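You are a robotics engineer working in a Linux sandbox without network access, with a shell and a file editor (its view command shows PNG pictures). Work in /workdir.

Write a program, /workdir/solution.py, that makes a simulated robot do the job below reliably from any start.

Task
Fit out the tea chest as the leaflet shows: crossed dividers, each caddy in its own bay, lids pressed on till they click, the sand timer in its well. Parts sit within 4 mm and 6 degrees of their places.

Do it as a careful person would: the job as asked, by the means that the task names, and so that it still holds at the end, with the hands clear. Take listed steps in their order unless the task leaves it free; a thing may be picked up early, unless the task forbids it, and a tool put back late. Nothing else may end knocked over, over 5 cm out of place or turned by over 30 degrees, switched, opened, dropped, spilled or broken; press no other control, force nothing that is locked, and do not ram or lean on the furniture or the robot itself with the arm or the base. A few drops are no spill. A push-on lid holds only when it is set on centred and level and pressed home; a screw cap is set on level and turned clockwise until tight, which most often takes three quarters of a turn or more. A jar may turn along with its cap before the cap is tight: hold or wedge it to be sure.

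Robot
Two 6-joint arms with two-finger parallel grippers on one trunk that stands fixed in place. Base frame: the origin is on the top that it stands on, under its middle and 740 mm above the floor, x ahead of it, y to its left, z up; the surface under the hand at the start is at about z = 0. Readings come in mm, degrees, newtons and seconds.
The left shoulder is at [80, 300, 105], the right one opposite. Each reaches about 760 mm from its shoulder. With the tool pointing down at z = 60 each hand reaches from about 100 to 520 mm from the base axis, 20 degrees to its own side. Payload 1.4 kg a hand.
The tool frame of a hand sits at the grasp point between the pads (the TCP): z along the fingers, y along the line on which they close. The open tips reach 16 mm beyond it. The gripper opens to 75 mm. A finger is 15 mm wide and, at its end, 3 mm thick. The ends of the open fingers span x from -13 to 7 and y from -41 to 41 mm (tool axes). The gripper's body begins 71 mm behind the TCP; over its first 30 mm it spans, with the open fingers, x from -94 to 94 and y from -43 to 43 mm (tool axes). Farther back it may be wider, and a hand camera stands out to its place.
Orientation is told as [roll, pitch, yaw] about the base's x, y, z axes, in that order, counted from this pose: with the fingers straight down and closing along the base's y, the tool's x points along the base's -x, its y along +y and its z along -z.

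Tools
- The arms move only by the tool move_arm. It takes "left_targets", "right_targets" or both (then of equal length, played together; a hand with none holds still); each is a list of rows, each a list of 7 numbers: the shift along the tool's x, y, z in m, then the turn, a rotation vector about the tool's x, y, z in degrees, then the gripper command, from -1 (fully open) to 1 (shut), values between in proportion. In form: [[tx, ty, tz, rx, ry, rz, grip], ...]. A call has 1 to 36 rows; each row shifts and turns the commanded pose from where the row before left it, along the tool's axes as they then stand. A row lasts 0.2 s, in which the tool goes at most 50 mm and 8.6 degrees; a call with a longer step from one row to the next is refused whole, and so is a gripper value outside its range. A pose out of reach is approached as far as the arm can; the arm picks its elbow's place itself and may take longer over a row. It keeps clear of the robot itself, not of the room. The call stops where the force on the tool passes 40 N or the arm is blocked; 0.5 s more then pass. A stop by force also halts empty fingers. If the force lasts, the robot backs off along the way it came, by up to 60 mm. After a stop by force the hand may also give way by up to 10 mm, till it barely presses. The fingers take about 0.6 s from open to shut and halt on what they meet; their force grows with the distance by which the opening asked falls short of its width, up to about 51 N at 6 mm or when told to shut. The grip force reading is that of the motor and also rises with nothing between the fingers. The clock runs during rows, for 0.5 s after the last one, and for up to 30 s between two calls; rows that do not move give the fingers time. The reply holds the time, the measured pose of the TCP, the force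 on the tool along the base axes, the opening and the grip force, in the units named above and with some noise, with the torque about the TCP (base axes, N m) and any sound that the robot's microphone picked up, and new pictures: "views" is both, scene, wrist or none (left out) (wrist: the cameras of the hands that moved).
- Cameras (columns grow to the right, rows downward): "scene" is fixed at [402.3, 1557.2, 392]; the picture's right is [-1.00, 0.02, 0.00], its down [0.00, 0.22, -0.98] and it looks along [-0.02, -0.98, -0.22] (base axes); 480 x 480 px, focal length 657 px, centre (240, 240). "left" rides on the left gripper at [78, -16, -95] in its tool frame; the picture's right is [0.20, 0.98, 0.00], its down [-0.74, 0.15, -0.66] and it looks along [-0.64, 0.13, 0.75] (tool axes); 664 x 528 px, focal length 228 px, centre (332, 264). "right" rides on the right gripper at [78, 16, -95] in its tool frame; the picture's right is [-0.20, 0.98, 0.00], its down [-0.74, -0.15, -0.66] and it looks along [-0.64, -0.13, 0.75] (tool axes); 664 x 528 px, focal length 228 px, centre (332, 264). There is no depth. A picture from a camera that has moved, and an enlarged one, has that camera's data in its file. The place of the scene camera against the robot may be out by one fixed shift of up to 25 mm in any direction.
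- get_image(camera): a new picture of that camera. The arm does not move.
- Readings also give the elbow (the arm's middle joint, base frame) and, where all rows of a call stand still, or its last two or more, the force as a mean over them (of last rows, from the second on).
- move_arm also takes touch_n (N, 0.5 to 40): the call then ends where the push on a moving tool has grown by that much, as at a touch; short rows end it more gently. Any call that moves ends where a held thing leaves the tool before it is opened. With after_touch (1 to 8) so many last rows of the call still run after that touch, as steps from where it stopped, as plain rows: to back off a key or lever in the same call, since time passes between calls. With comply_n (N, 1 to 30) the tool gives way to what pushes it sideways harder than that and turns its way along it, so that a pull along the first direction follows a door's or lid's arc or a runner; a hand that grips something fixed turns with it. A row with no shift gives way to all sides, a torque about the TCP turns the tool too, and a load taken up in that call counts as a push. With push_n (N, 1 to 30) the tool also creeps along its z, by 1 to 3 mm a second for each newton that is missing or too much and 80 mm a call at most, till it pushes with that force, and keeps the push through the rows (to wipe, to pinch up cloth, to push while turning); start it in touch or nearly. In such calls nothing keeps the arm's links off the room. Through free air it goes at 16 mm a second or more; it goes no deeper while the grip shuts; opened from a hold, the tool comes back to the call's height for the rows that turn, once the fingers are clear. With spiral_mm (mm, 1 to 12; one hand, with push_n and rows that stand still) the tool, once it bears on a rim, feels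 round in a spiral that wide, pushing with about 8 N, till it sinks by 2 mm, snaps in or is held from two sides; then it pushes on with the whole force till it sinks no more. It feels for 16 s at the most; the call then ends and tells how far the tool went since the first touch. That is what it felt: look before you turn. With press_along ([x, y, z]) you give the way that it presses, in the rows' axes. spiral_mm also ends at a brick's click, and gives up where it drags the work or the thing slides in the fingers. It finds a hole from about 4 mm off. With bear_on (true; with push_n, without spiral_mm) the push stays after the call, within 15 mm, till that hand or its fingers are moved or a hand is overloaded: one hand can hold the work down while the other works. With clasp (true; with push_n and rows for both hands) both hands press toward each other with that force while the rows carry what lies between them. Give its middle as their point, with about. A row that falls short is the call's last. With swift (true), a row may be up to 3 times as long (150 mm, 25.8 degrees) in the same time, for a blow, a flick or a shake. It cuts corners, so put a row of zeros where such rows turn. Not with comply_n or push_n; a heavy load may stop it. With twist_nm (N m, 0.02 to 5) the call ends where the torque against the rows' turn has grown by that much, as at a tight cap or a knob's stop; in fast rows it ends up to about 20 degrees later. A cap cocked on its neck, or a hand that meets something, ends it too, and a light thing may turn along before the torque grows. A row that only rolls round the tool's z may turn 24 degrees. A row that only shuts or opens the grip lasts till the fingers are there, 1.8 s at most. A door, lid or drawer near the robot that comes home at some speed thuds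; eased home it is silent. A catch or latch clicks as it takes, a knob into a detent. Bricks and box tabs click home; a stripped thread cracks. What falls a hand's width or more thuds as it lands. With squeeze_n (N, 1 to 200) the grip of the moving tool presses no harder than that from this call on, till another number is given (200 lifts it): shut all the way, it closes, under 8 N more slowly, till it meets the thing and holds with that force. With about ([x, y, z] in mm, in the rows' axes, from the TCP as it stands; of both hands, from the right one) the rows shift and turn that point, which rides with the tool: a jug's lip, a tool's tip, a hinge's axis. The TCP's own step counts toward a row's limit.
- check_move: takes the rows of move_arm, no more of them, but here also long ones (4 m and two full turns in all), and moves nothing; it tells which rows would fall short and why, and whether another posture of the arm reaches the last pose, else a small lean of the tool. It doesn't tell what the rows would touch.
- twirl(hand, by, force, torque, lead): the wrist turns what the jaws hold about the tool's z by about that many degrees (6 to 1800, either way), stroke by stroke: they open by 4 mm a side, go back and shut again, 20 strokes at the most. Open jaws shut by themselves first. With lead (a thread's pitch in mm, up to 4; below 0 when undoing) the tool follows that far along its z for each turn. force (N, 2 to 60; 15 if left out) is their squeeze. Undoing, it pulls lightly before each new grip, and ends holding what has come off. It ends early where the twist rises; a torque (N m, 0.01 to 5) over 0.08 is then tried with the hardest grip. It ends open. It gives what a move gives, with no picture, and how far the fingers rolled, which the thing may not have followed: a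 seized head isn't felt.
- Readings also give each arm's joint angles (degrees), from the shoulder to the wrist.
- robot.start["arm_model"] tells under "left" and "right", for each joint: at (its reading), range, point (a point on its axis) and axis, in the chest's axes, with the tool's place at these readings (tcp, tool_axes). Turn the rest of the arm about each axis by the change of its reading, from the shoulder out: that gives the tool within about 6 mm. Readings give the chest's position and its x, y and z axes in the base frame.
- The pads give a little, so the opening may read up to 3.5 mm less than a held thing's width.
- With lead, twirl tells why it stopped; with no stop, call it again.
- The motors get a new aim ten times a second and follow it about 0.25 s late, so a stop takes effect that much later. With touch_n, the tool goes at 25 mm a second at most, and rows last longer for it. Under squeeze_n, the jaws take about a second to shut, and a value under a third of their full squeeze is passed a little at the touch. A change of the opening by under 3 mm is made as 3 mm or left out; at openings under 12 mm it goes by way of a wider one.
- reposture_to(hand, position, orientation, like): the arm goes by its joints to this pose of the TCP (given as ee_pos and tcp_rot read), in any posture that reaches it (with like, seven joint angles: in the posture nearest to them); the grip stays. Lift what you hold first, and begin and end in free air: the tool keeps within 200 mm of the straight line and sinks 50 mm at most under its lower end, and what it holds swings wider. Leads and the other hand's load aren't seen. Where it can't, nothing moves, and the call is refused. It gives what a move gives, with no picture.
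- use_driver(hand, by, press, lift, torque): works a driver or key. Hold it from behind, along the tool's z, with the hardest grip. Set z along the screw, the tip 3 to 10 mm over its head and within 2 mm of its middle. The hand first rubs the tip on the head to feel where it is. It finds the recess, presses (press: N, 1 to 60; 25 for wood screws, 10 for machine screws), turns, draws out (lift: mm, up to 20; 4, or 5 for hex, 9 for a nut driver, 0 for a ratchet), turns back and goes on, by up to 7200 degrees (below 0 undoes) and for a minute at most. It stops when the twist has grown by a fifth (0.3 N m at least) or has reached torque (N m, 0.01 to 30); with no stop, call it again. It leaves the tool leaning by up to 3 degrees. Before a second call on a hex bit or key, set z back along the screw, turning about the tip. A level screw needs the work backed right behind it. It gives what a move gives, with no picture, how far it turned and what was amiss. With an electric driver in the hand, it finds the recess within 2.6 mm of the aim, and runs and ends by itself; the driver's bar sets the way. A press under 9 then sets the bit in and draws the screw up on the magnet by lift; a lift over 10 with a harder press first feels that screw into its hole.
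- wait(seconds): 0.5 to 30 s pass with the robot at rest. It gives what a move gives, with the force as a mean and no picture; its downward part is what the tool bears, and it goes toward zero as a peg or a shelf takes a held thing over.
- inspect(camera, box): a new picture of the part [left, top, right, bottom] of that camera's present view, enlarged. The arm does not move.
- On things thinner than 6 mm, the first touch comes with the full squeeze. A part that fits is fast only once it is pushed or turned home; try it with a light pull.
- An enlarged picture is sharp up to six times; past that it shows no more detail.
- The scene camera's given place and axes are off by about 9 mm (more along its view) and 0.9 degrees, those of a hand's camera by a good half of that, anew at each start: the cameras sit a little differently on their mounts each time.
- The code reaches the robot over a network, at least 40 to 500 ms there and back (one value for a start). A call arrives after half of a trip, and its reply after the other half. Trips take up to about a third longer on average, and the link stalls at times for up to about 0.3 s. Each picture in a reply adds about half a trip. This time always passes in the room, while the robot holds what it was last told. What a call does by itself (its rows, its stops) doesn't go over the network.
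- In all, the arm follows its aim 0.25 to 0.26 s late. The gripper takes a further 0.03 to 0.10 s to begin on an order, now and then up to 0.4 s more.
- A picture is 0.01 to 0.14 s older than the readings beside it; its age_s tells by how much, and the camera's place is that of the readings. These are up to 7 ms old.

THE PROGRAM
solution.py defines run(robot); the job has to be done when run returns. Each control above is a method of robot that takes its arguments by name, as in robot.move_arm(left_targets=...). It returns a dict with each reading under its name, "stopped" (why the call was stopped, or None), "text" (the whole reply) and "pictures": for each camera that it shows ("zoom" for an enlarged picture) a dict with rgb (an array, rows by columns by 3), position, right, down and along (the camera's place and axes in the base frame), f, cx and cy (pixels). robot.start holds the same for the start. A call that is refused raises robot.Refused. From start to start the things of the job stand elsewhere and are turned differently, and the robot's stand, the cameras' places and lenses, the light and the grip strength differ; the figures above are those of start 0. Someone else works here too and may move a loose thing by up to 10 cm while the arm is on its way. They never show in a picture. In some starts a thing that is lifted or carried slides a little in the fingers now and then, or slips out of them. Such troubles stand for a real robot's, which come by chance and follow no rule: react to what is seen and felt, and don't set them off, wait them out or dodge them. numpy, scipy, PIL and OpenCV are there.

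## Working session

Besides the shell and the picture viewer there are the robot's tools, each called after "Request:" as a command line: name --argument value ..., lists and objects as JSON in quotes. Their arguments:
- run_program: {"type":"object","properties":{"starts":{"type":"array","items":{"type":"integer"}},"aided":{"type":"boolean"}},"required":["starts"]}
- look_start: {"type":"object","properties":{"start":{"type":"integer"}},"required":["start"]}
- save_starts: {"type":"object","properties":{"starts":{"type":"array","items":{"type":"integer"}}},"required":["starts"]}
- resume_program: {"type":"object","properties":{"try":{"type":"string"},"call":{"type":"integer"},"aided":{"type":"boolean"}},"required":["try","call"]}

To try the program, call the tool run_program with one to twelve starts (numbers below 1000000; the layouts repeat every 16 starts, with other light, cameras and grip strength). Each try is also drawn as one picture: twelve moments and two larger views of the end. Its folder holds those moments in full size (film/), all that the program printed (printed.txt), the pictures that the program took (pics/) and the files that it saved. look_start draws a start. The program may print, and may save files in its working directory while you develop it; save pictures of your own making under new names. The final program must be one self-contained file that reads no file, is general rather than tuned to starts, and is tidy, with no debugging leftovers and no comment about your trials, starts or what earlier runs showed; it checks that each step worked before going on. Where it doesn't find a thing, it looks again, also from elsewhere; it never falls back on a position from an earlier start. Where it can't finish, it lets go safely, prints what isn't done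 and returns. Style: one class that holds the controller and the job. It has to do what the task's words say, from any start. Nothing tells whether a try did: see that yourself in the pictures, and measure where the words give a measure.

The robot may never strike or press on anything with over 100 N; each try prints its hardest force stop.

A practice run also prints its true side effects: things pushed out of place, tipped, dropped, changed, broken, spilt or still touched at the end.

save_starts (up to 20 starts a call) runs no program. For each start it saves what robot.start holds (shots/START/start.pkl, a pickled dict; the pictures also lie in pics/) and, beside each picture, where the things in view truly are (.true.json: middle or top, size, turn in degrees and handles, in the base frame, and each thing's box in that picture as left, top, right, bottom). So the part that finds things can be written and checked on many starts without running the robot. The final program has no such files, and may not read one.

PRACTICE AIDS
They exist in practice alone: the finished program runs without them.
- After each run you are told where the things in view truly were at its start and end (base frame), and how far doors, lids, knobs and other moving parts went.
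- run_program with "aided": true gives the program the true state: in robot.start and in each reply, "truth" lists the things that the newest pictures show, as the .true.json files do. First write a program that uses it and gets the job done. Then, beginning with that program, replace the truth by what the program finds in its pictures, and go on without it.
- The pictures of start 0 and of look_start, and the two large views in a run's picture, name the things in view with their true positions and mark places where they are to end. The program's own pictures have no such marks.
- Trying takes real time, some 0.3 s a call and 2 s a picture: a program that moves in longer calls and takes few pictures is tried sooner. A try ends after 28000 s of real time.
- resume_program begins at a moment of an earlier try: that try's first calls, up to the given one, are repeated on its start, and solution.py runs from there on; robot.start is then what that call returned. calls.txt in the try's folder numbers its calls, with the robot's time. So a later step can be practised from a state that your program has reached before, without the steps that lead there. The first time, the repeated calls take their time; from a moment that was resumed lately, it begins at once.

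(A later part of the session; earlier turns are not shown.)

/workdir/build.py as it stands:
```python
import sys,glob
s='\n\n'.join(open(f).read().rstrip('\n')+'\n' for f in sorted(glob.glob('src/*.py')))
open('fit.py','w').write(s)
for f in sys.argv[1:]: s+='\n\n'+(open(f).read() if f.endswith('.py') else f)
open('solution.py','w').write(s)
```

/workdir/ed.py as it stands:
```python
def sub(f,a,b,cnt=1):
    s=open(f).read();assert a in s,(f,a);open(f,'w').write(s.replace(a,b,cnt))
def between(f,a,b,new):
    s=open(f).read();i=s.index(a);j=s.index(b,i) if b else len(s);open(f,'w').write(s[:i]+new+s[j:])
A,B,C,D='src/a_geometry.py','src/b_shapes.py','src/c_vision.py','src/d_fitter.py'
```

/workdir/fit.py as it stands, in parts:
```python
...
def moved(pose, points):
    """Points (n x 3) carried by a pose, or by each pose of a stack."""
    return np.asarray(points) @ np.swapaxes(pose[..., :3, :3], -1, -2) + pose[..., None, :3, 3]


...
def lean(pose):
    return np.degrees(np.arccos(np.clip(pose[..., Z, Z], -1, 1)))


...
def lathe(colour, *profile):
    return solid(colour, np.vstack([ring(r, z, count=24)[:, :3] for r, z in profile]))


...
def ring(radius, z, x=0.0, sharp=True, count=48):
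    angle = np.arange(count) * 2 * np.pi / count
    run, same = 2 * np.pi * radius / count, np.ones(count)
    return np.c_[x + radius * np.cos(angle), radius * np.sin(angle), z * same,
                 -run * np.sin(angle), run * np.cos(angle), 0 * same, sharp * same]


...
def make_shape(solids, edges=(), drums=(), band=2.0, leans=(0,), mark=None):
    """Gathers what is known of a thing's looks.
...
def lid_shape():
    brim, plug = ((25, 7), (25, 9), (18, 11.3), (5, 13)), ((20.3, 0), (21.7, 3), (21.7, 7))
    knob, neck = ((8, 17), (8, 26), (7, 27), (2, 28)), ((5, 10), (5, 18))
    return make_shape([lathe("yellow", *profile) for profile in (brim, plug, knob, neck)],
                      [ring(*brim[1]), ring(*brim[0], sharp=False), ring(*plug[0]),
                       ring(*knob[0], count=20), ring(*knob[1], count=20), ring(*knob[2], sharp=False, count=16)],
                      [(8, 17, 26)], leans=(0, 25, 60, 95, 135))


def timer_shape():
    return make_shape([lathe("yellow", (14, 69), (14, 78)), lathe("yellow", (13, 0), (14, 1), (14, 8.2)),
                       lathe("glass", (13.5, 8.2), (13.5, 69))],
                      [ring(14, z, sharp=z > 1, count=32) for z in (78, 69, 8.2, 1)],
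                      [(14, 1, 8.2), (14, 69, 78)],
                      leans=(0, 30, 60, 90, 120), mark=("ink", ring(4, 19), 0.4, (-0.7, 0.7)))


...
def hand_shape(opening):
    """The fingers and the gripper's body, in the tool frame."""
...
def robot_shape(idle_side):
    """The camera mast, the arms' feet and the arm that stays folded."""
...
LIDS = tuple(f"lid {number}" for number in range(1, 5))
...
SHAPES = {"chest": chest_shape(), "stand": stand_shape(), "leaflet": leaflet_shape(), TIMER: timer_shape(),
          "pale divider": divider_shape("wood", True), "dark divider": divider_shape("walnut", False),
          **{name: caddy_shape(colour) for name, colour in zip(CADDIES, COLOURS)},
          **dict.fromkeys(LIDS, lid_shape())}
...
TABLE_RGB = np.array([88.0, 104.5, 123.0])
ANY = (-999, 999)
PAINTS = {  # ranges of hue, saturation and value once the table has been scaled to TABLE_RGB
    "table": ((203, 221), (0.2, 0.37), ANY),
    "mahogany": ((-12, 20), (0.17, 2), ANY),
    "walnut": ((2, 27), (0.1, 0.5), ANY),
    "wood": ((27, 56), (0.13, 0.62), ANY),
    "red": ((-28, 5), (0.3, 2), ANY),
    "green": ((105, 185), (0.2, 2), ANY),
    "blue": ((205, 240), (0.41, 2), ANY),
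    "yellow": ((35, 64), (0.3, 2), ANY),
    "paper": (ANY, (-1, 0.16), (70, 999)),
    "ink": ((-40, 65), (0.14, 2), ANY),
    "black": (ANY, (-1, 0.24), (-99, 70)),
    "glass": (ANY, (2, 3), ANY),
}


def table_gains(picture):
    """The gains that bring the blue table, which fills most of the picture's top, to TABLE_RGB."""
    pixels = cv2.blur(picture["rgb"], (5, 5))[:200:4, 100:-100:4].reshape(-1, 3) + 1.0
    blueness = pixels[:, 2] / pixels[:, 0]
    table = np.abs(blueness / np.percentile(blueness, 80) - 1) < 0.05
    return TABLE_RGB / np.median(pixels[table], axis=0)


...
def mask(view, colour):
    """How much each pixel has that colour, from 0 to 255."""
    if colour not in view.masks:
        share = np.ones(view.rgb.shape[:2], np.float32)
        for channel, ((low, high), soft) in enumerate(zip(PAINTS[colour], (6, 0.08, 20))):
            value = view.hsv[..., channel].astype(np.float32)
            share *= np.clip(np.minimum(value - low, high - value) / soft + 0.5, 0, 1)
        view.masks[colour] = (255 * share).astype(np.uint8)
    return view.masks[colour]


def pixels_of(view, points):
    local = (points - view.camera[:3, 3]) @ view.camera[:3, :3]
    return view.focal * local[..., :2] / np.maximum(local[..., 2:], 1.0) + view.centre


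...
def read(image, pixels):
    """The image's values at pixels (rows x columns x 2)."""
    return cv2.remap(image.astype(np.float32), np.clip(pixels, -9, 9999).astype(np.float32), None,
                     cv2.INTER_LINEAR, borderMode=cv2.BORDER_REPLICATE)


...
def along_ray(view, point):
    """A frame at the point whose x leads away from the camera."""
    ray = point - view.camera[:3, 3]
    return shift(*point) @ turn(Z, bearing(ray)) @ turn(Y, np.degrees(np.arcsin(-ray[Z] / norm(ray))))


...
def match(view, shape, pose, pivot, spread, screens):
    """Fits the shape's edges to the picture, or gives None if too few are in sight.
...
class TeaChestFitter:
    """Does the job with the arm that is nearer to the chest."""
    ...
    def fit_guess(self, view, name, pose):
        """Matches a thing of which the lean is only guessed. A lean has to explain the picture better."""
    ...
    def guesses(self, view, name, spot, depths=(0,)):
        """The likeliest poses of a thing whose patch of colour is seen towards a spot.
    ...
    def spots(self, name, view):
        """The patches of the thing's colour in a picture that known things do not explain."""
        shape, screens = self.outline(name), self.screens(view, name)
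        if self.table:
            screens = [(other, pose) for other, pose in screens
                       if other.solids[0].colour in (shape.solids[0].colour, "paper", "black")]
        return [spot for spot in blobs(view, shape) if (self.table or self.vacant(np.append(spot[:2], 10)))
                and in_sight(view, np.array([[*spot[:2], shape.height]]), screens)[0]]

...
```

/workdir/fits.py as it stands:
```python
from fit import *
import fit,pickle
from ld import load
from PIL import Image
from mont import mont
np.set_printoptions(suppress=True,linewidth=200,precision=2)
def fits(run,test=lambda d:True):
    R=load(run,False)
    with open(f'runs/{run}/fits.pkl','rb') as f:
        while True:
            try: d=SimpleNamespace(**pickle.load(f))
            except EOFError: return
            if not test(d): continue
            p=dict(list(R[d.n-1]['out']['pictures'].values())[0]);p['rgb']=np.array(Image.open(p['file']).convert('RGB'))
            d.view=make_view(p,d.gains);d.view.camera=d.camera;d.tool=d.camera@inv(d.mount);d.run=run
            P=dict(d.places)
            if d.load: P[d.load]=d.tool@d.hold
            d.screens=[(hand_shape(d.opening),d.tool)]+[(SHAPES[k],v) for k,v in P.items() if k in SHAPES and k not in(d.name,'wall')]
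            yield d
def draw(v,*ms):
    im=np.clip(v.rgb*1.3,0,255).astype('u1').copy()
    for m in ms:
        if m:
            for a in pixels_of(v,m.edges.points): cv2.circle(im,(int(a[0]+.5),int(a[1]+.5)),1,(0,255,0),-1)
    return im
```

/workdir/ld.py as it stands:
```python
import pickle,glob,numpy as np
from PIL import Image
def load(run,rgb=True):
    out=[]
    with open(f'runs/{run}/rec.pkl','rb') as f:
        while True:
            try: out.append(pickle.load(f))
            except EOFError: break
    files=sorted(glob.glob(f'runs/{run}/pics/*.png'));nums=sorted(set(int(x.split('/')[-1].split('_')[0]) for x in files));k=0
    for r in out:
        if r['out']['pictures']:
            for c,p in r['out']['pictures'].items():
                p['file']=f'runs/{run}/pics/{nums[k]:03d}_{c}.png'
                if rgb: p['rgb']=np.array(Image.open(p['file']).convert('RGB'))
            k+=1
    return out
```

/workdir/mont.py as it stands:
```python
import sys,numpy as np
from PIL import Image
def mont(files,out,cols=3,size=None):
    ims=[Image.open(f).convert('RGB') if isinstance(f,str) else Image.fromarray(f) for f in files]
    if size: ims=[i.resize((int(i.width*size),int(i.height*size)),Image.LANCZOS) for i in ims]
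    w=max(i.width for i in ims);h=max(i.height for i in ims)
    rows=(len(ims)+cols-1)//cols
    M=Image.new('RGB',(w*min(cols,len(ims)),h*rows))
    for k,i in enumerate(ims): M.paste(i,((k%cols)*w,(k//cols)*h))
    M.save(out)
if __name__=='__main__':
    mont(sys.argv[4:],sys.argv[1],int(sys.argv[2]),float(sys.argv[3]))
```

View /workdir/v/a.png

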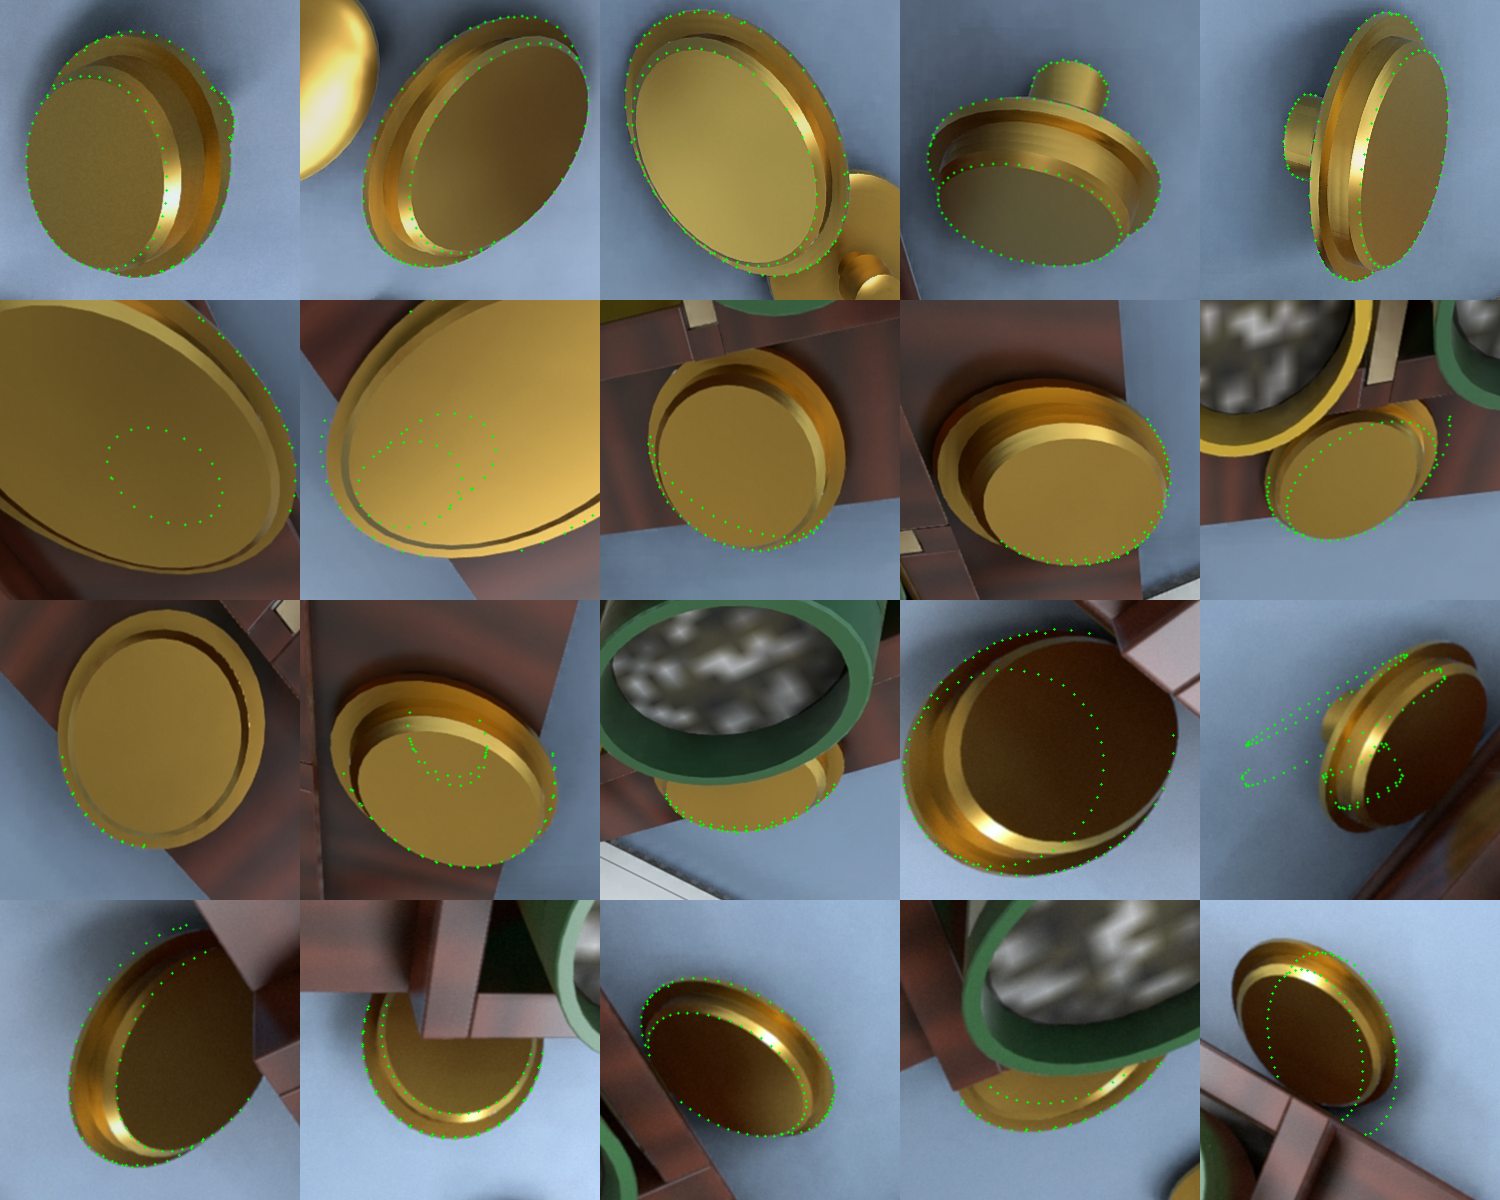

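```bash
cd /workdir && cat > t12.py <<'E'
from fits import *
import glob,re,time
res=[]
for f in sorted(glob.glob('runs/0[23]*/log.txt')):
    run=f[5:-8]
    if run<'029': continue
    t=open(f).read();n0=int(re.search(r'\[(\d+) \d+s\] misfit',t).group(1))
    N={int(l[1:].split()[0]) for l in open(f) if '] examine lid' in l and int(l[1:].split()[0])>n0}
    if not N: continue
    R=load(run,False);got={}
    for d in fits(run,lambda d:d.n in N and d.name in LIDS and d.n not in got and len(got)<14): got[d.n]=d
    for d in got.values():
        T=[t for t in R[d.n-1]['out'].get('truth',[]) if t['name']=='caddy lid' and norm(t['centre']-moved(d.pose,[(0,0,14)])[0])<45 and all(norm(t['centre'][:2]-p[:2,3])>15 for k,p in d.places.items() if k in LIDS)]
        if not T: continue
        s=TeaChestFitter(SimpleNamespace(start=R[0]['out']));s.arm=s.arms[d.arm=='right'];s.arm.mount=d.mount;s.places=d.places;s.lost={d.name:d.pose};s.table=1;s.shapes['robot']=robot_shape(1);d.view.hand=hand_shape(d.opening)
        G=[d.pose,*s.guesses(d.view,d.name,moved(d.pose,[SHAPES[d.name].patch])[0])]
        m=max((s.fit_guess(d.view,d.name,g) for g in G),key=lambda f:f.merit*f.quality)
        res.append((T[0]['tilt'],lean(m.pose),norm(T[0]['centre']-moved(m.pose,[(0,0,14)])[0]),m.quality,m.colour,m.share))
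        if T[0]['tilt']>5 or res[-1][1]>5 or m.quality<.75: print(run,d.n,np.array(res[-1]))
print(len(res))
E
python t12.py > v/before.txt; python - <<'E'
from ed import *
between(C,"PAINTS = {","def table_gains",'''PAINTS = {  # ranges of hue, saturation and value once the table has been scaled to TABLE_RGB
    "table": [((203, 221), (0.2, 0.37), ANY)],
    "mahogany": [((-12, 20), (0.17, 2), ANY)],
    "walnut": [((2, 27), (0.1, 0.5), ANY)],
    "wood": [((27, 56), (0.13, 0.62), ANY)],
    "red": [((-28, 5), (0.3, 2), ANY)],
    "green": [((105, 185), (0.2, 2), ANY)],
    "blue": [((205, 240), (0.41, 2), ANY)],
    "yellow": [((35, 64), (0.3, 2), ANY)],
    "brass": [((35, 64), (0.3, 2), ANY), ((18, 40), (0.68, 2), ANY)],
    "paper": [(ANY, (-1, 0.16), (70, 999))],
    "ink": [((-40, 65), (0.14, 2), ANY)],
    "black": [(ANY, (-1, 0.24), (-99, 70))],
    "glass": [],
}


''')
between(C,"        share = np.ones(view.rgb","    return view.masks[colour]",'''        hsv, share = view.hsv.astype(np.float32), np.zeros(view.rgb.shape[:2], np.float32)
        for ranges in PAINTS[colour]:
            low, high = np.array(ranges, np.float32).T
            inside = np.minimum(hsv - low, high - hsv) / np.array([6, 0.08, 20], np.float32)
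            share = np.maximum(share, np.clip(inside + 0.5, 0, 1).prod(2))
        view.masks[colour] = (255 * share).astype(np.uint8)
''')
sub(B,'lathe("yellow", *profile)','lathe("brass", *profile)')
sub(B,'lathe("yellow", (14, 69), (14, 78)), lathe("yellow",','lathe("brass", (14, 69), (14, 78)), lathe("brass",')
sub(B,"(0, 25, 60, 95, 135))","(0, 25, 60, 95, 135, 180))")
sub(D,'''                       if other.solids[0].colour in (shape.solids[0].colour, "paper", "black")]''','''                       if other.solids[0].colour in ("paper", "black") or alike_in_colour(shape, other)]''')
sub(C,"def pixels_of(",'''def alike_in_colour(shape, other):
    return PAINTS[shape.solids[0].colour][0] == PAINTS[other.solids[0].colour][0]


def pixels_of(''')
E
python build.py dev.py; python t12.py > v/after.txt; paste v/before.txt <(cut -d'[' -f2 v/after.txt) | sed 's/  */ /g'
```

```text
029_start0 368 [ 0. 25.07 7.57 0.54 0.63 1. ]	 0. 25.07 7.57 0.54 0.63 1. ]
029_start3 333 [135. 134.44 5.27 0.66 0.95 1. ]	135. 134.44 5.27 0.66 0.99 1. ]
029_start3 342 [ 0. 137.32 42.25 0.27 0.41 1. ]	 0. 91.17 29.02 0.3 0.31 1. ]
029_start3 426 [ 0. 0. 42.78 0.15 0. 1. ]	 0. 0. 42.78 0.15 0. 1. ]
030_start1 674 [135. 134.08 2.85 0.68 0.91 1. ]	135. 134.08 2.85 0.68 0.91 1. ]
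030_start1 677 [135. 134.36 2.67 0.74 0.72 1. ]	135. 134.36 2.68 0.74 0.72 1. ]
030_start1 699 [ 0. 101.8 40.08 0.34 0.44 1. ]	 0. 179.45 29.83 0.54 0.36 1. ]
030_start1 731 [135. 134.48 2.42 0.73 0.82 1. ]	135. 134.48 2.43 0.73 0.89 1. ]
030_start1 741 [ 0. 137.63 40.09 0.1 0.01 1. ]	 0. 137.63 40.09 0.1 0.01 1. ]
030_start6 602 [135. 134.66 1.46 0.73 0.93 1. ]	135. 134.66 1.46 0.73 0.95 1. ]
030_start6 684 [ 0. 98.75 22.37 0.25 0.31 1. ]	 0. 98.75 22.37 0.25 0.3 1. ]
030_start6 810 [ 0. 65.87 40.06 -0.06 0. 0. ]	 0. 65.87 40.06 -0.06 0. 0. ]
031_start13 483 [ 0. 145.54 17.19 0.25 0.23 1. ]	 0. 139.13 19.33 0.26 0.2 1. ]
031_start13 595 [0. 0. 2.95 0.45 0.82 1. ]	 0. 179.56 12.38 0.51 0.91 1. ]
031_start2 507 [ 0. 54.77 31.63 0.4 0.51 1. ]	 0. 54.77 31.63 0.4 0.51 1. ]
031_start6 554 [ 0. 0. 40.65 0.14 0. 1. ]	 0. 0. 40.65 0.14 0. 1. ]
031_start6 643 [ 0. 91.34 22.11 0.33 0.34 1. ]	 0. 133.29 18.54 0.29 0.29 1. ]
031_start8 567 [180. 7.78 12.48 0.87 0.95 0.14]	180. 81.64 15.6 0.32 0.43 0.44]
031_start8 570 [180. 23.74 26.86 0.28 0.26 1. ]	180. 23.72 26.89 0.29 0.24 1. ]
031_start8 575 [180. 91.24 6.02 0.55 0.89 0.5 ]	180. 178.25 2.29 0.72 0.85 0.71]
031_start8 581 [180. 89.31 6.54 0.56 0.86 0.43]	180. 176.22 28.46 0.71 1. 0.26]
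031_start9 622 [134. 139.36 7.17 0.55 0.49 0.92]	134. 139.19 7.05 0.58 0.81 0.92]
031_start9 625 [134. 90.92 16.01 0.3 0.26 1. ]	134. 140.47 4.91 0.35 0.34 1. ]
031_start9 628 [134. 132.34 3.15 0.69 0.75 0.67]	134. 133.22 0.75 0.66 0.86 0.69]
031_start9 639 [134. 133.47 4.11 0.68 0.49 0.95]	134. 133.49 4.06 0.68 0.91 0.95]
58	58
```

```bash
cd /workdir && cat > t13.py <<'E'
from fits import *
D=[]
for run,n in (('029_start3',333),('030_start1',674),('030_start1',677),('030_start1',731),('030_start6',602),('031_start9',639),('031_start9',636),('031_start13',595)):
    D.append(max(fits(run,lambda d:d.n==n and d.name in LIDS),key=lambda d:d.quality))
def lid(r0=20.3,z0=0,r1=21.7,z1=3,sharp7=False,ch=False):
    brim, plug = ((25, 7), (25, 9), (18, 11.3), (5, 13)), ((r0, z0), (r1, z1), (r1, 7))
    knob, neck = ((8, 17), (8, 26), (7, 27), (2, 28)), ((5, 10), (5, 18))
    return make_shape([lathe("brass", *profile) for profile in (brim, plug, knob, neck)],
                      [ring(*brim[1]), ring(*brim[0], sharp=sharp7), ring(*plug[0]),*[ring(*plug[1])]*ch,
                       ring(*knob[0], count=20), ring(*knob[1], count=20), ring(*knob[2], sharp=False, count=16)],[(8, 17, 26)])
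def go(**k):
    s=lid(**k);M=[match(d.view,s,d.out,along_ray(d.view,moved(d.out,[(0,0,14)])[0]),(5,2,2,4,4,4),d.screens) for d in D];print(k,np.array([m.quality for m in M]),np.mean([m.quality for m in M[:-1]]).round(3));return M
for r0 in (19.3,19.7,20,20.3,20.6): go(r0=r0)
for r1,z1 in ((21.7,2),(21.7,2.5),(21.3,2),(21.3,2.5)): go(r0=19.7,r1=r1,z1=z1,ch=True)
M=go(r0=19.7,sharp7=True)
I=[cv2.resize(cv2.getRectSubPix(draw(d.view,m),(300,300),tuple(pixels_of(d.view,moved(m.pose,[(0,0,14)]))[0])),(400,400)) for d,m in zip(D,M)]
Image.fromarray(np.vstack([np.hstack(I[:4]),np.hstack(I[4:])])).save('v/a.png')
E
python t13.py
```

```text
{'r0': 19.3} [0.77 0.77 0.73 0.88 0.92 0.78 0.94 0.89] 0.825
{'r0': 19.7} [0.93 0.98 0.92 0.95 0.99 0.94 1.   0.88] 0.958
{'r0': 20} [0.86 0.89 0.89 0.92 0.94 0.92 0.97 0.87] 0.912
{'r0': 20.3} [0.73 0.75 0.79 0.78 0.79 0.74 0.87 0.89] 0.78
{'r0': 20.6} [0.68 0.69 0.77 0.77 0.76 0.72 0.83 0.88] 0.746
{'r0': 19.7, 'r1': 21.7, 'z1': 2, 'ch': True} [0.88 0.92 0.91 0.89 0.96 0.93 0.99 0.89] 0.925
{'r0': 19.7, 'r1': 21.7, 'z1': 2.5, 'ch': True} [0.8  0.84 0.88 0.84 0.88 0.91 0.98 0.87] 0.876
{'r0': 19.7, 'r1': 21.3, 'z1': 2, 'ch': True} [0.92 0.95 0.92 0.94 0.98 0.9  0.95 0.85] 0.937
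{'r0': 19.7, 'r1': 21.3, 'z1': 2.5, 'ch': True} [0.89 0.93 0.88 0.84 0.92 0.9  0.94 0.88] 0.901
{'r0': 19.7, 'sharp7': True} [0.94 0.98 0.91 0.95 0.99 0.91 1.   0.88] 0.954
```

View /workdir/v/a.png

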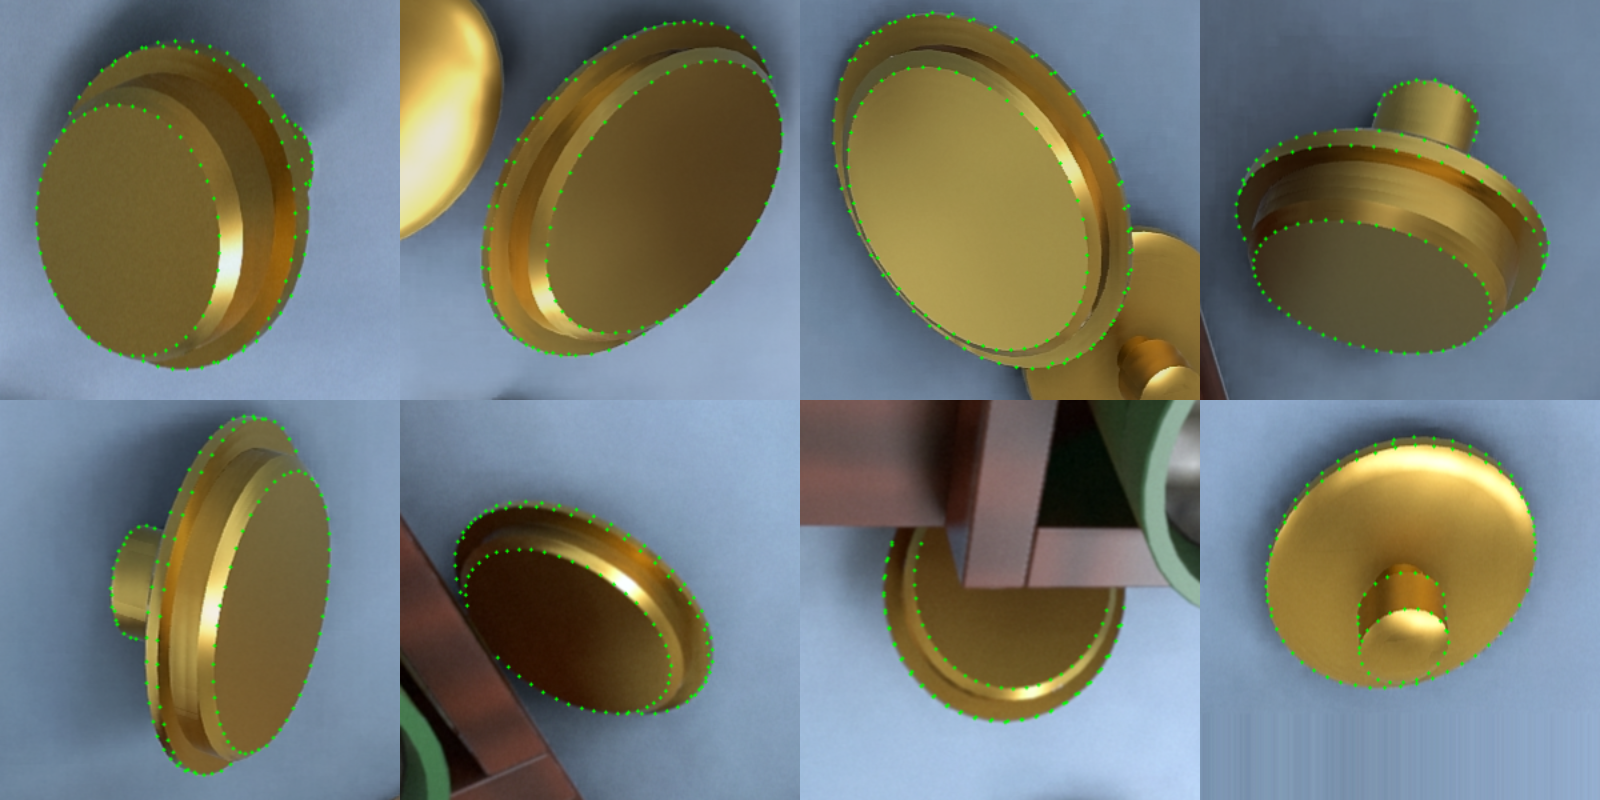

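```bash
cd /workdir && ls && cat src/a_geometry.py src/b_shapes.py
```

```text
build.py
cal.pkl
col.pkl
dev.py
dev0.py
dv.py
e1.py
e10.py
e11.py
e12.py
e13.py
e14.py
e15.py
e16.py
e17.py
e2.py
e3.py
e4.py
e5.py
e6.py
e7.py
e8.py
e9.py
ed.py
ex
fit.py
fits.py
fl
fric.py
j4.py
jj.py
kin.py
kin2.py
kin3.py
kin4.py
kin5.pkl
kin5.py
kin6.py
kin7.py
lab.py
lathefit.py
ld.py
lg
maps.py
mont.py
moves.py
ok.py
p1.py
p2.py
pics
plan.py
pr.py
pr2.py
press.py
rec.py
replay.py
rng
rp
runs
shots
slides.py
slips.py
solution.py
src
src_ctx2
src_ctx4
src_ctx5
start0
strips.pkl
t1.py
t10.py
t11.py
t12.py
t13.py
t2.py
t3.py
t4.py
t5.py
t6.py
t7.py
t8.py
t9.py
th.py
tr.py
trace.py
truth.py
tw.py
twist.py
v
vis0.py
wig
x1.py
x2.py
x3.py
x4.py
x5.py
x6.py
x7.py
x8.py
yaw.py
"""Fits out the tea chest: crossed dividers, four caddies, their lids and the sand timer.

Lengths are in mm and angles in degrees. A pose is a 4 x 4 matrix; most helpers also take
stacks of poses. Things are found by matching their known shapes to the hand cameras' pictures.
"""
from contextlib import suppress
from functools import partial
from itertools import product
from types import SimpleNamespace

import cv2
import numpy as np
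from numpy.linalg import inv, norm
from scipy import ndimage
from scipy.optimize import least_squares
from scipy.spatial import ConvexHull
from scipy.spatial.transform import Rotation

# ---------------------------------------------------------------------------- poses

X, Y, Z = range(3)
DOWN = np.diag([-1.0, 1.0, -1.0, 1.0])


def shift(x=0.0, y=0.0, z=0.0):
    offset = np.stack(np.broadcast_arrays(x, y, z), -1)
    pose = np.tile(np.eye(4), offset.shape[:-1] + (1, 1))
    pose[..., :3, 3] = offset
    return pose


def turn(axis, angle):
    angle = np.radians(angle)
    pose = np.tile(np.eye(4), np.shape(angle) + (1, 1))
    i, j = (axis + 1) % 3, (axis + 2) % 3
    pose[..., i, i] = pose[..., j, j] = np.cos(angle)
    pose[..., j, i], pose[..., i, j] = np.sin(angle), -np.sin(angle)
    return pose


def to_pose(step):
    """The pose of a shift and a rotation vector."""
    step = np.array(step, float)
    pose = shift(step[..., 0], step[..., 1], step[..., 2])
    spin = Rotation.from_rotvec(step[..., 3:].reshape(-1, 3), degrees=True)
    pose[..., :3, :3] = spin.as_matrix().reshape(step.shape[:-1] + (3, 3))
    return pose


def to_step(pose):
    spin = Rotation.from_matrix(pose[..., :3, :3]).as_rotvec(degrees=True)
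    return np.concatenate([pose[..., :3, 3], spin], -1)


def moved(pose, points):
    """Points (n x 3) carried by a pose, or by each pose of a stack."""
    return np.asarray(points) @ np.swapaxes(pose[..., :3, :3], -1, -2) + pose[..., None, :3, 3]


def wrapped(angle):
    return (angle + 180) % 360 - 180


def bearing(vector):
    return np.degrees(np.arctan2(vector[..., Y], vector[..., X]))


def heading(pose):
    return bearing(pose[..., :3, X])


def lean(pose):
    return np.degrees(np.arccos(np.clip(pose[..., Z, Z], -1, 1)))


def levelled(pose, limit=25.0):
    """The pose set upright, unless it leans by more than the limit."""
    return shift(*pose[:3, 3]) @ turn(Z, heading(pose)) if lean(pose) < limit else pose


def grid(*axes):
    return [values.ravel() for values in np.meshgrid(*axes, indexing="ij")]


# ---------------------------------------------------------------------------- the arms

SHOULDER, UPPER_ARM, FOREARM, ELBOW_CRANK, WRIST = 20.0, 264.0, 252.24, 13.76, 74.0
TCP_OFFSET = np.array([44.0, 0.0, 166.3])
JOINT_AXES = (Z, Y, Y, Y, X, Z)


def link_poses(joints):
    """The poses of the six links and of the tool, in the frame of the arm's foot."""
    q = np.moveaxis(np.asarray(joints, float), -1, 0)
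    poses = [turn(Z, q[0])]
    for link in (shift(x=SHOULDER) @ turn(Y, q[1]),
                 shift(z=UPPER_ARM) @ turn(Y, q[2] - ELBOW_CRANK),
                 shift(z=FOREARM) @ turn(Y, q[3] + ELBOW_CRANK - 180),
                 shift(z=-WRIST) @ turn(X, q[4]),
                 turn(Z, q[5]),
                 DOWN @ shift(*TCP_OFFSET)):
        poses.append(poses[-1] @ link)
    return poses


def joints_for(tool):
    """The inverse of link_poses; the elbow is straight where the pose is too far away."""
    wrist = tool[..., :3, 3] - tool[..., :3, :3] @ TCP_OFFSET
    swing = bearing(wrist)
    rest = turn(Z, -swing) @ tool @ DOWN
    pitch = np.arctan2(rest[..., X, Z], rest[..., Z, Z])
    side = -np.arcsin(np.clip(rest[..., Y, Z], -1, 1))
    roll = np.arctan2(rest[..., Y, X], rest[..., Y, Y])
    out = norm(wrist[..., :2], axis=-1) - SHOULDER + WRIST * np.sin(pitch)
    up = wrist[..., Z] + WRIST * np.cos(pitch)
    cosine = (out ** 2 + up ** 2 - UPPER_ARM ** 2 - FOREARM ** 2) / (2 * UPPER_ARM * FOREARM)
    bend = np.arccos(np.clip(cosine, -1, 1))
    lift = np.arctan2(out, up) - np.arctan2(FOREARM * np.sin(bend), UPPER_ARM + FOREARM * cosine)
    lift, bend, pitch, side, roll = np.degrees([lift, bend, pitch, side, roll])
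    bend = bend + ELBOW_CRANK
    return np.stack([swing, lift, bend, pitch + 180 - lift - bend, side, roll], -1)


def jacobian(joints):
    """The tool's shift and turn (rows) for one radian of each joint (columns)."""
    *links, tool = link_poses(joints)
    return np.stack([np.concatenate([np.cross(link[..., :3, axis], (tool - link)[..., :3, 3]),
                                     link[..., :3, axis]], -1)
                     for link, axis in zip(links, JOINT_AXES)], -1)


def levers(joints):
    """The lever (m) of the hand's weight about each joint."""
    links = link_poses(joints)
    middle = moved(links[5], [(0, 0, -50)])[..., 0, :]
    return np.stack([np.cross(link[..., :3, axis], link[..., :3, 3] - middle)[..., Z]
                     for link, axis in zip(links, JOINT_AXES)], -1) / 1000
# ---------------------------------------------------------------------------- shapes
# A shape is a set of convex, coloured solids and of short edge pieces. An edge piece is a row
# of its middle, its run and a flag that tells if it shows inside the outline too.

def solid(colour, corners):
    corners = np.array(corners, float)
    planes = np.unique(ConvexHull(corners).equations.round(5), axis=0)
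    return SimpleNamespace(colour=colour, corners=corners, planes=planes)


def block(colour, xs, ys, zs):
    return solid(colour, list(product(xs, ys, zs)))


def lathe(colour, *profile):
    return solid(colour, np.vstack([ring(r, z, count=24)[:, :3] for r, z in profile]))


def line(*corners, sharp=True, pitch=6.0):
    pieces = []
    for start, end in zip(np.array(corners[:-1], float), np.array(corners[1:], float)):
        count = max(1, round(norm(end - start) / pitch))
        run = (end - start) / count
        pieces += [[*(start + (k + 0.5) * run), *run, sharp] for k in range(count)]
    return np.array(pieces)


def frame(xs, ys, z, **style):
    return line(*[(xs[i], ys[j], z) for i, j in ((0, 0), (1, 0), (1, 1), (0, 1), (0, 0))], **style)


def ring(radius, z, x=0.0, sharp=True, count=48):
    angle = np.arange(count) * 2 * np.pi / count
    run, same = 2 * np.pi * radius / count, np.ones(count)
    return np.c_[x + radius * np.cos(angle), radius * np.sin(angle), z * same,
                 -run * np.sin(angle), run * np.cos(angle), 0 * same, sharp * same]


def moved_edges(pose, edges):
    return np.c_[moved(pose, edges[:, :3]), edges[:, 3:6] @ pose[:3, :3].T, edges[:, 6]]


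def make_shape(solids, edges=(), drums=(), band=2.0, leans=(0,), mark=None):
    """Gathers what is known of a thing's looks.

    drums: the radius, foot and top of round parts. band: how far from the outline colours count.
    leans: those at which it is looked for after a fall. mark: what tells its lower end, as a colour,
    a ring, the share of the ring that has that colour, and the cosines to the axis from which it shows.
    """
    corners = np.vstack([part.corners for part in solids])
    middle = (corners.min(0) + corners.max(0)) / 2
    return SimpleNamespace(solids=solids, edges=np.vstack([np.zeros((0, 7)), *edges]), drums=drums,
                           band=band, leans=leans, mark=mark, corners=corners, middle=middle,
                           patch=solids[0].corners.mean(0), height=corners[:, Z].max(),
                           radius=norm(corners - middle, axis=1).max())


def leaning(shape, angle):
    """The pose in which the shape leans by that angle and just touches the table."""
    pose = turn(Y, angle) @ shift(z=-shape.middle[Z])
    return shift(z=-moved(pose, shape.corners)[..., Z].min(-1)) @ pose


def joined(shape, other, pose):
    """The shape with another one on it."""
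    solids = [solid(part.colour, moved(pose, part.corners)) for part in other.solids]
    return make_shape(shape.solids + solids, [shape.edges, moved_edges(pose, other.edges)],
                      shape.drums, shape.band)


CHEST_FLOOR, CHEST_RIM, WELL_RIM, WELL_X, BAY, DIVIDER_END = 9.0, 52.0, 34.0, 90.0, 29.5, 60.5


def chest_shape():
    outer, inner, end, groove = 67.0, 56.0, 112.0, 3.5
    full, tall = (-outer, outer), (0, CHEST_RIM)
    plinth = (-outer - 4, end + 4), (-outer - 4, outer + 4)
    solids = [block("mahogany", *plinth, (2.5, 5.5)),
              block("mahogany", (outer, end), full, (0, WELL_RIM))]
    edges = [frame(full, full, CHEST_RIM), ring(14.9, WELL_RIM, x=WELL_X, count=28),
             frame(*plinth, 2.5, sharp=False, pitch=12), frame(*plinth, 5.5, sharp=False, pitch=12),
             line(*[(x, y, WELL_RIM) for x, y in
                    ((outer, outer), (end, outer), (end, -outer), (outer, -outer))])]
    for side in (-1, 1):
        wall = (side * inner, side * outer)
        solids += [block("mahogany", wall, full, tall), block("mahogany", full, wall, tall)]
        edges += [line((x, side * outer, foot), (x, side * outer, top)) for x, foot, top in
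                  ((-outer, 10, CHEST_RIM), (outer, WELL_RIM, CHEST_RIM), (end, 10, WELL_RIM))]
        half_wall = np.vstack([
            line((inner, side * 6, CHEST_RIM), (inner, side * inner, CHEST_RIM)),
            line((inner, side * groove, 20), (inner, side * groove, 48))])
        edges += [moved_edges(turn(Z, angle), half_wall) for angle in (0, 90, 180, 270)]
    return make_shape(solids, edges, band=5.0)


def divider_shape(colour, slot_on_top):
    long, thick, tall, slot = DIVIDER_END, (-3.0, 3.0), 43.0, 3.5
    mouth, back = (tall, 0.0) if slot_on_top else (0.0, tall)
    solids = [block(colour, (-long, long), thick, (back, tall / 2))]
    edges = [line((-long, y, back), (long, y, back), pitch=5) for y in thick]
    for side in (-1, 1):
        near, far = side * slot, side * long
        solids.append(block(colour, (near, far), thick, (0, tall)))
        edges += [line((near, y, tall / 2), (near, y, mouth), (far, y, mouth), (far, y, back),
                       pitch=4) for y in thick]
        edges += [line((far, -2, z), (far, 2, z), pitch=2) for z in (0, tall)]
    return make_shape(solids, edges)


def stand_shape():
    plate = (-45, 45), (-50, 50)
    solids = [block("wood", *plate, (0, 8))]
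    edges = [frame(*plate, 8), frame(*plate, 0, sharp=False)]
    for y in (-33.5, -18.5, 18.5, 33.5):
        solids.append(block("wood", (-40, 40), (y - 4, y + 4), (0, 20)))
        edges.append(frame((-40, 40), (y - 4, y + 4), 20, pitch=10))
    return make_shape(solids, edges, band=3.0)


LABEL_ENDS = (-58.3, 58.3)


def caddy_shape(colour):
    return make_shape([lathe(colour, (23.1, 0), (25.1, 2), (25.1, 73.5), (24.7, 74))],
                      [ring(22, 74), ring(24.7, 74), ring(25.1, 2, sharp=False), ring(23.1, 0)], [(25.1, 2, 73.5)],
                      leans=(0, 25, 58, 90, 122, 180), mark=(colour, ring(15, 0), 0.78, (-1, -0.52)))


def lid_shape():
    brim, plug = ((25, 7), (25, 9), (18, 11.3), (5, 13)), ((20.3, 0), (21.7, 3), (21.7, 7))
    knob, neck = ((8, 17), (8, 26), (7, 27), (2, 28)), ((5, 10), (5, 18))
    return make_shape([lathe("brass", *profile) for profile in (brim, plug, knob, neck)],
                      [ring(*brim[1]), ring(*brim[0], sharp=False), ring(*plug[0]),
                       ring(*knob[0], count=20), ring(*knob[1], count=20), ring(*knob[2], sharp=False, count=16)],
                      [(8, 17, 26)], leans=(0, 25, 60, 95, 135, 180))


def timer_shape():
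    return make_shape([lathe("brass", (14, 69), (14, 78)), lathe("brass", (13, 0), (14, 1), (14, 8.2)),
                       lathe("glass", (13.5, 8.2), (13.5, 69))],
                      [ring(14, z, sharp=z > 1, count=32) for z in (78, 69, 8.2, 1)],
                      [(14, 1, 8.2), (14, 69, 78)],
                      leans=(0, 30, 60, 90, 120), mark=("ink", ring(4, 19), 0.4, (-0.7, 0.7)))


def leaflet_shape():
    board = [(x, y, z) for x in (-210, 210) for y, z in ((-96, 2), (-94, 0), (45, 265), (47, 264))]
    prop = [(x, y, z) for x in (-170, 170) for y, z in ((-85, 0), (97, 0), (30, 215))]
    return make_shape([solid("paper", board), solid("paper", prop)],
                      [line(board[0], board[4], board[6], board[2], board[0], pitch=15)], band=6.0)


# Cuts through a finger: the depth, the back edge, the inner and the outer face.
FINGER = np.array([(16, -5.1, 0, 2.8), (-10.9, -27.8, 0.4, 7.6), (-45, -66, 0.4, 21.8), (-68, -97, 0.4, 23)])
FINGER_FRONT = 6.6


def hand_shape(opening):
    """The fingers and the gripper's body, in the tool frame."""
    solids = [block("black", (-94, 4), (-44, 44), (-100, -60)),
              block("black", (-74, -14), (-30, 30), (-200, -100))]
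    edges = []
    for side in (-1, 1):
        cuts = [[(x, side * (opening / 2 + y), z) for x in (FINGER_FRONT, back) for y in faces]
                for z, back, *faces in FINGER]
        solids += [solid("black", lower + upper) for lower, upper in zip(cuts, cuts[1:])]
        edges += [line(*[cut[k] for cut in cuts[:count]], sharp=False, pitch=4)
                  for k, count in ((0, 2), (1, 3), (2, 2))]
        edges += [line(cuts[0][0], cuts[0][k], sharp=False, pitch=pitch) for k, pitch in ((1, 1), (2, 3))]
    return make_shape(solids, edges)


def finger_points(opening):
    """Points on the fingers' faces, closest together at the tips."""
    depth, part, face, side = grid((16, 11, 5, -2, -11, -22, -34, -45, -68), (0, 0.3, 0.65, 1),
                                   (0, 1), (-1, 1))
    back, thick = (np.interp(-depth, -FINGER[:, 0], FINGER[:, column]) for column in (1, 3))
    return np.c_[back + part * (FINGER_FRONT - back), side * (opening / 2 + face * thick), depth]


def robot_shape(idle_side):
    """The camera mast, the arms' feet and the arm that stays folded."""
    mast = [(x - 0.47 * z, y, z) for x in (-12, 30) for y in (-18, 18) for z in (30, 700)]
    solids = [lathe("black", (48, 0), (48, 35), (30, 75)), solid("black", mast),
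              block("black", (-38, 38), (-36, 36), (0, 95))]
    solids += [block("black", (15, 105), (y - 45, y + 45), (0, 140)) for y in (-300, 300)]
    idle = (idle_side * 250, idle_side * 350)
    solids += [block("black", (-110, 110), idle, (100, 400)), block("black", (0, 290), idle, (215, 520))]
    return make_shape(solids)


COLOURS = ("red", "green", "blue", "yellow")
DIVIDERS = ("pale divider", "dark divider")
CADDIES = tuple(f"{colour} caddy" for colour in COLOURS)
LIDS = tuple(f"lid {number}" for number in range(1, 5))
TIMER = "sand timer"
IN_STAND = {"pale divider": shift(0, 26, 8), "dark divider": shift(0, -26, 8)}
SHAPES = {"chest": chest_shape(), "stand": stand_shape(), "leaflet": leaflet_shape(), TIMER: timer_shape(),
          "pale divider": divider_shape("wood", True), "dark divider": divider_shape("walnut", False),
          **{name: caddy_shape(colour) for name, colour in zip(CADDIES, COLOURS)},
          **dict.fromkeys(LIDS, lid_shape())}
WALL = make_shape([block("paper", (-1500, 1500), (120, 900), (0, 900))])


def cast(shape, eye, rays, grown=0.0):
    """Where rays from the eye enter each solid, in ray lengths; infinite where they miss."""
    entries = []
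    for part in shape.solids:
        height = part.planes[:, :3] @ eye + part.planes[:, 3] - grown
        rate = rays @ part.planes[:, :3].T
        crossing = -height / np.where(rate == 0, 1e-12, rate)
        enter = np.where(rate < 0, crossing, 0).max(1)
        leave = np.where(rate >= 0, crossing, np.inf).min(1)
        entries.append(np.where(enter < leave, enter, np.inf))
    return np.array(entries)


def boxed(points, corners, margin):
    """Which points lie within the margin of the corners' bounding box."""
    return ((points > corners.min(0) - margin) & (points < corners.max(0) + margin)).all(1)


def distance(shape, pose, points, cap=80.0):
    """How far points are from a shape at least (capped); below zero inside it."""
    local = moved(inv(pose), points.reshape(-1, 3))
    gaps = np.full(len(local), cap)
    near = np.flatnonzero(boxed(local, shape.corners, cap))
    for part in shape.solids:
        close = near[boxed(local[near], part.corners, cap)]
        gaps[close] = np.minimum(gaps[close], (part.planes[:, :3] @ local[close].T + part.planes[:, 3:]).max(0))
    return gaps.reshape(points.shape[:-1])
```

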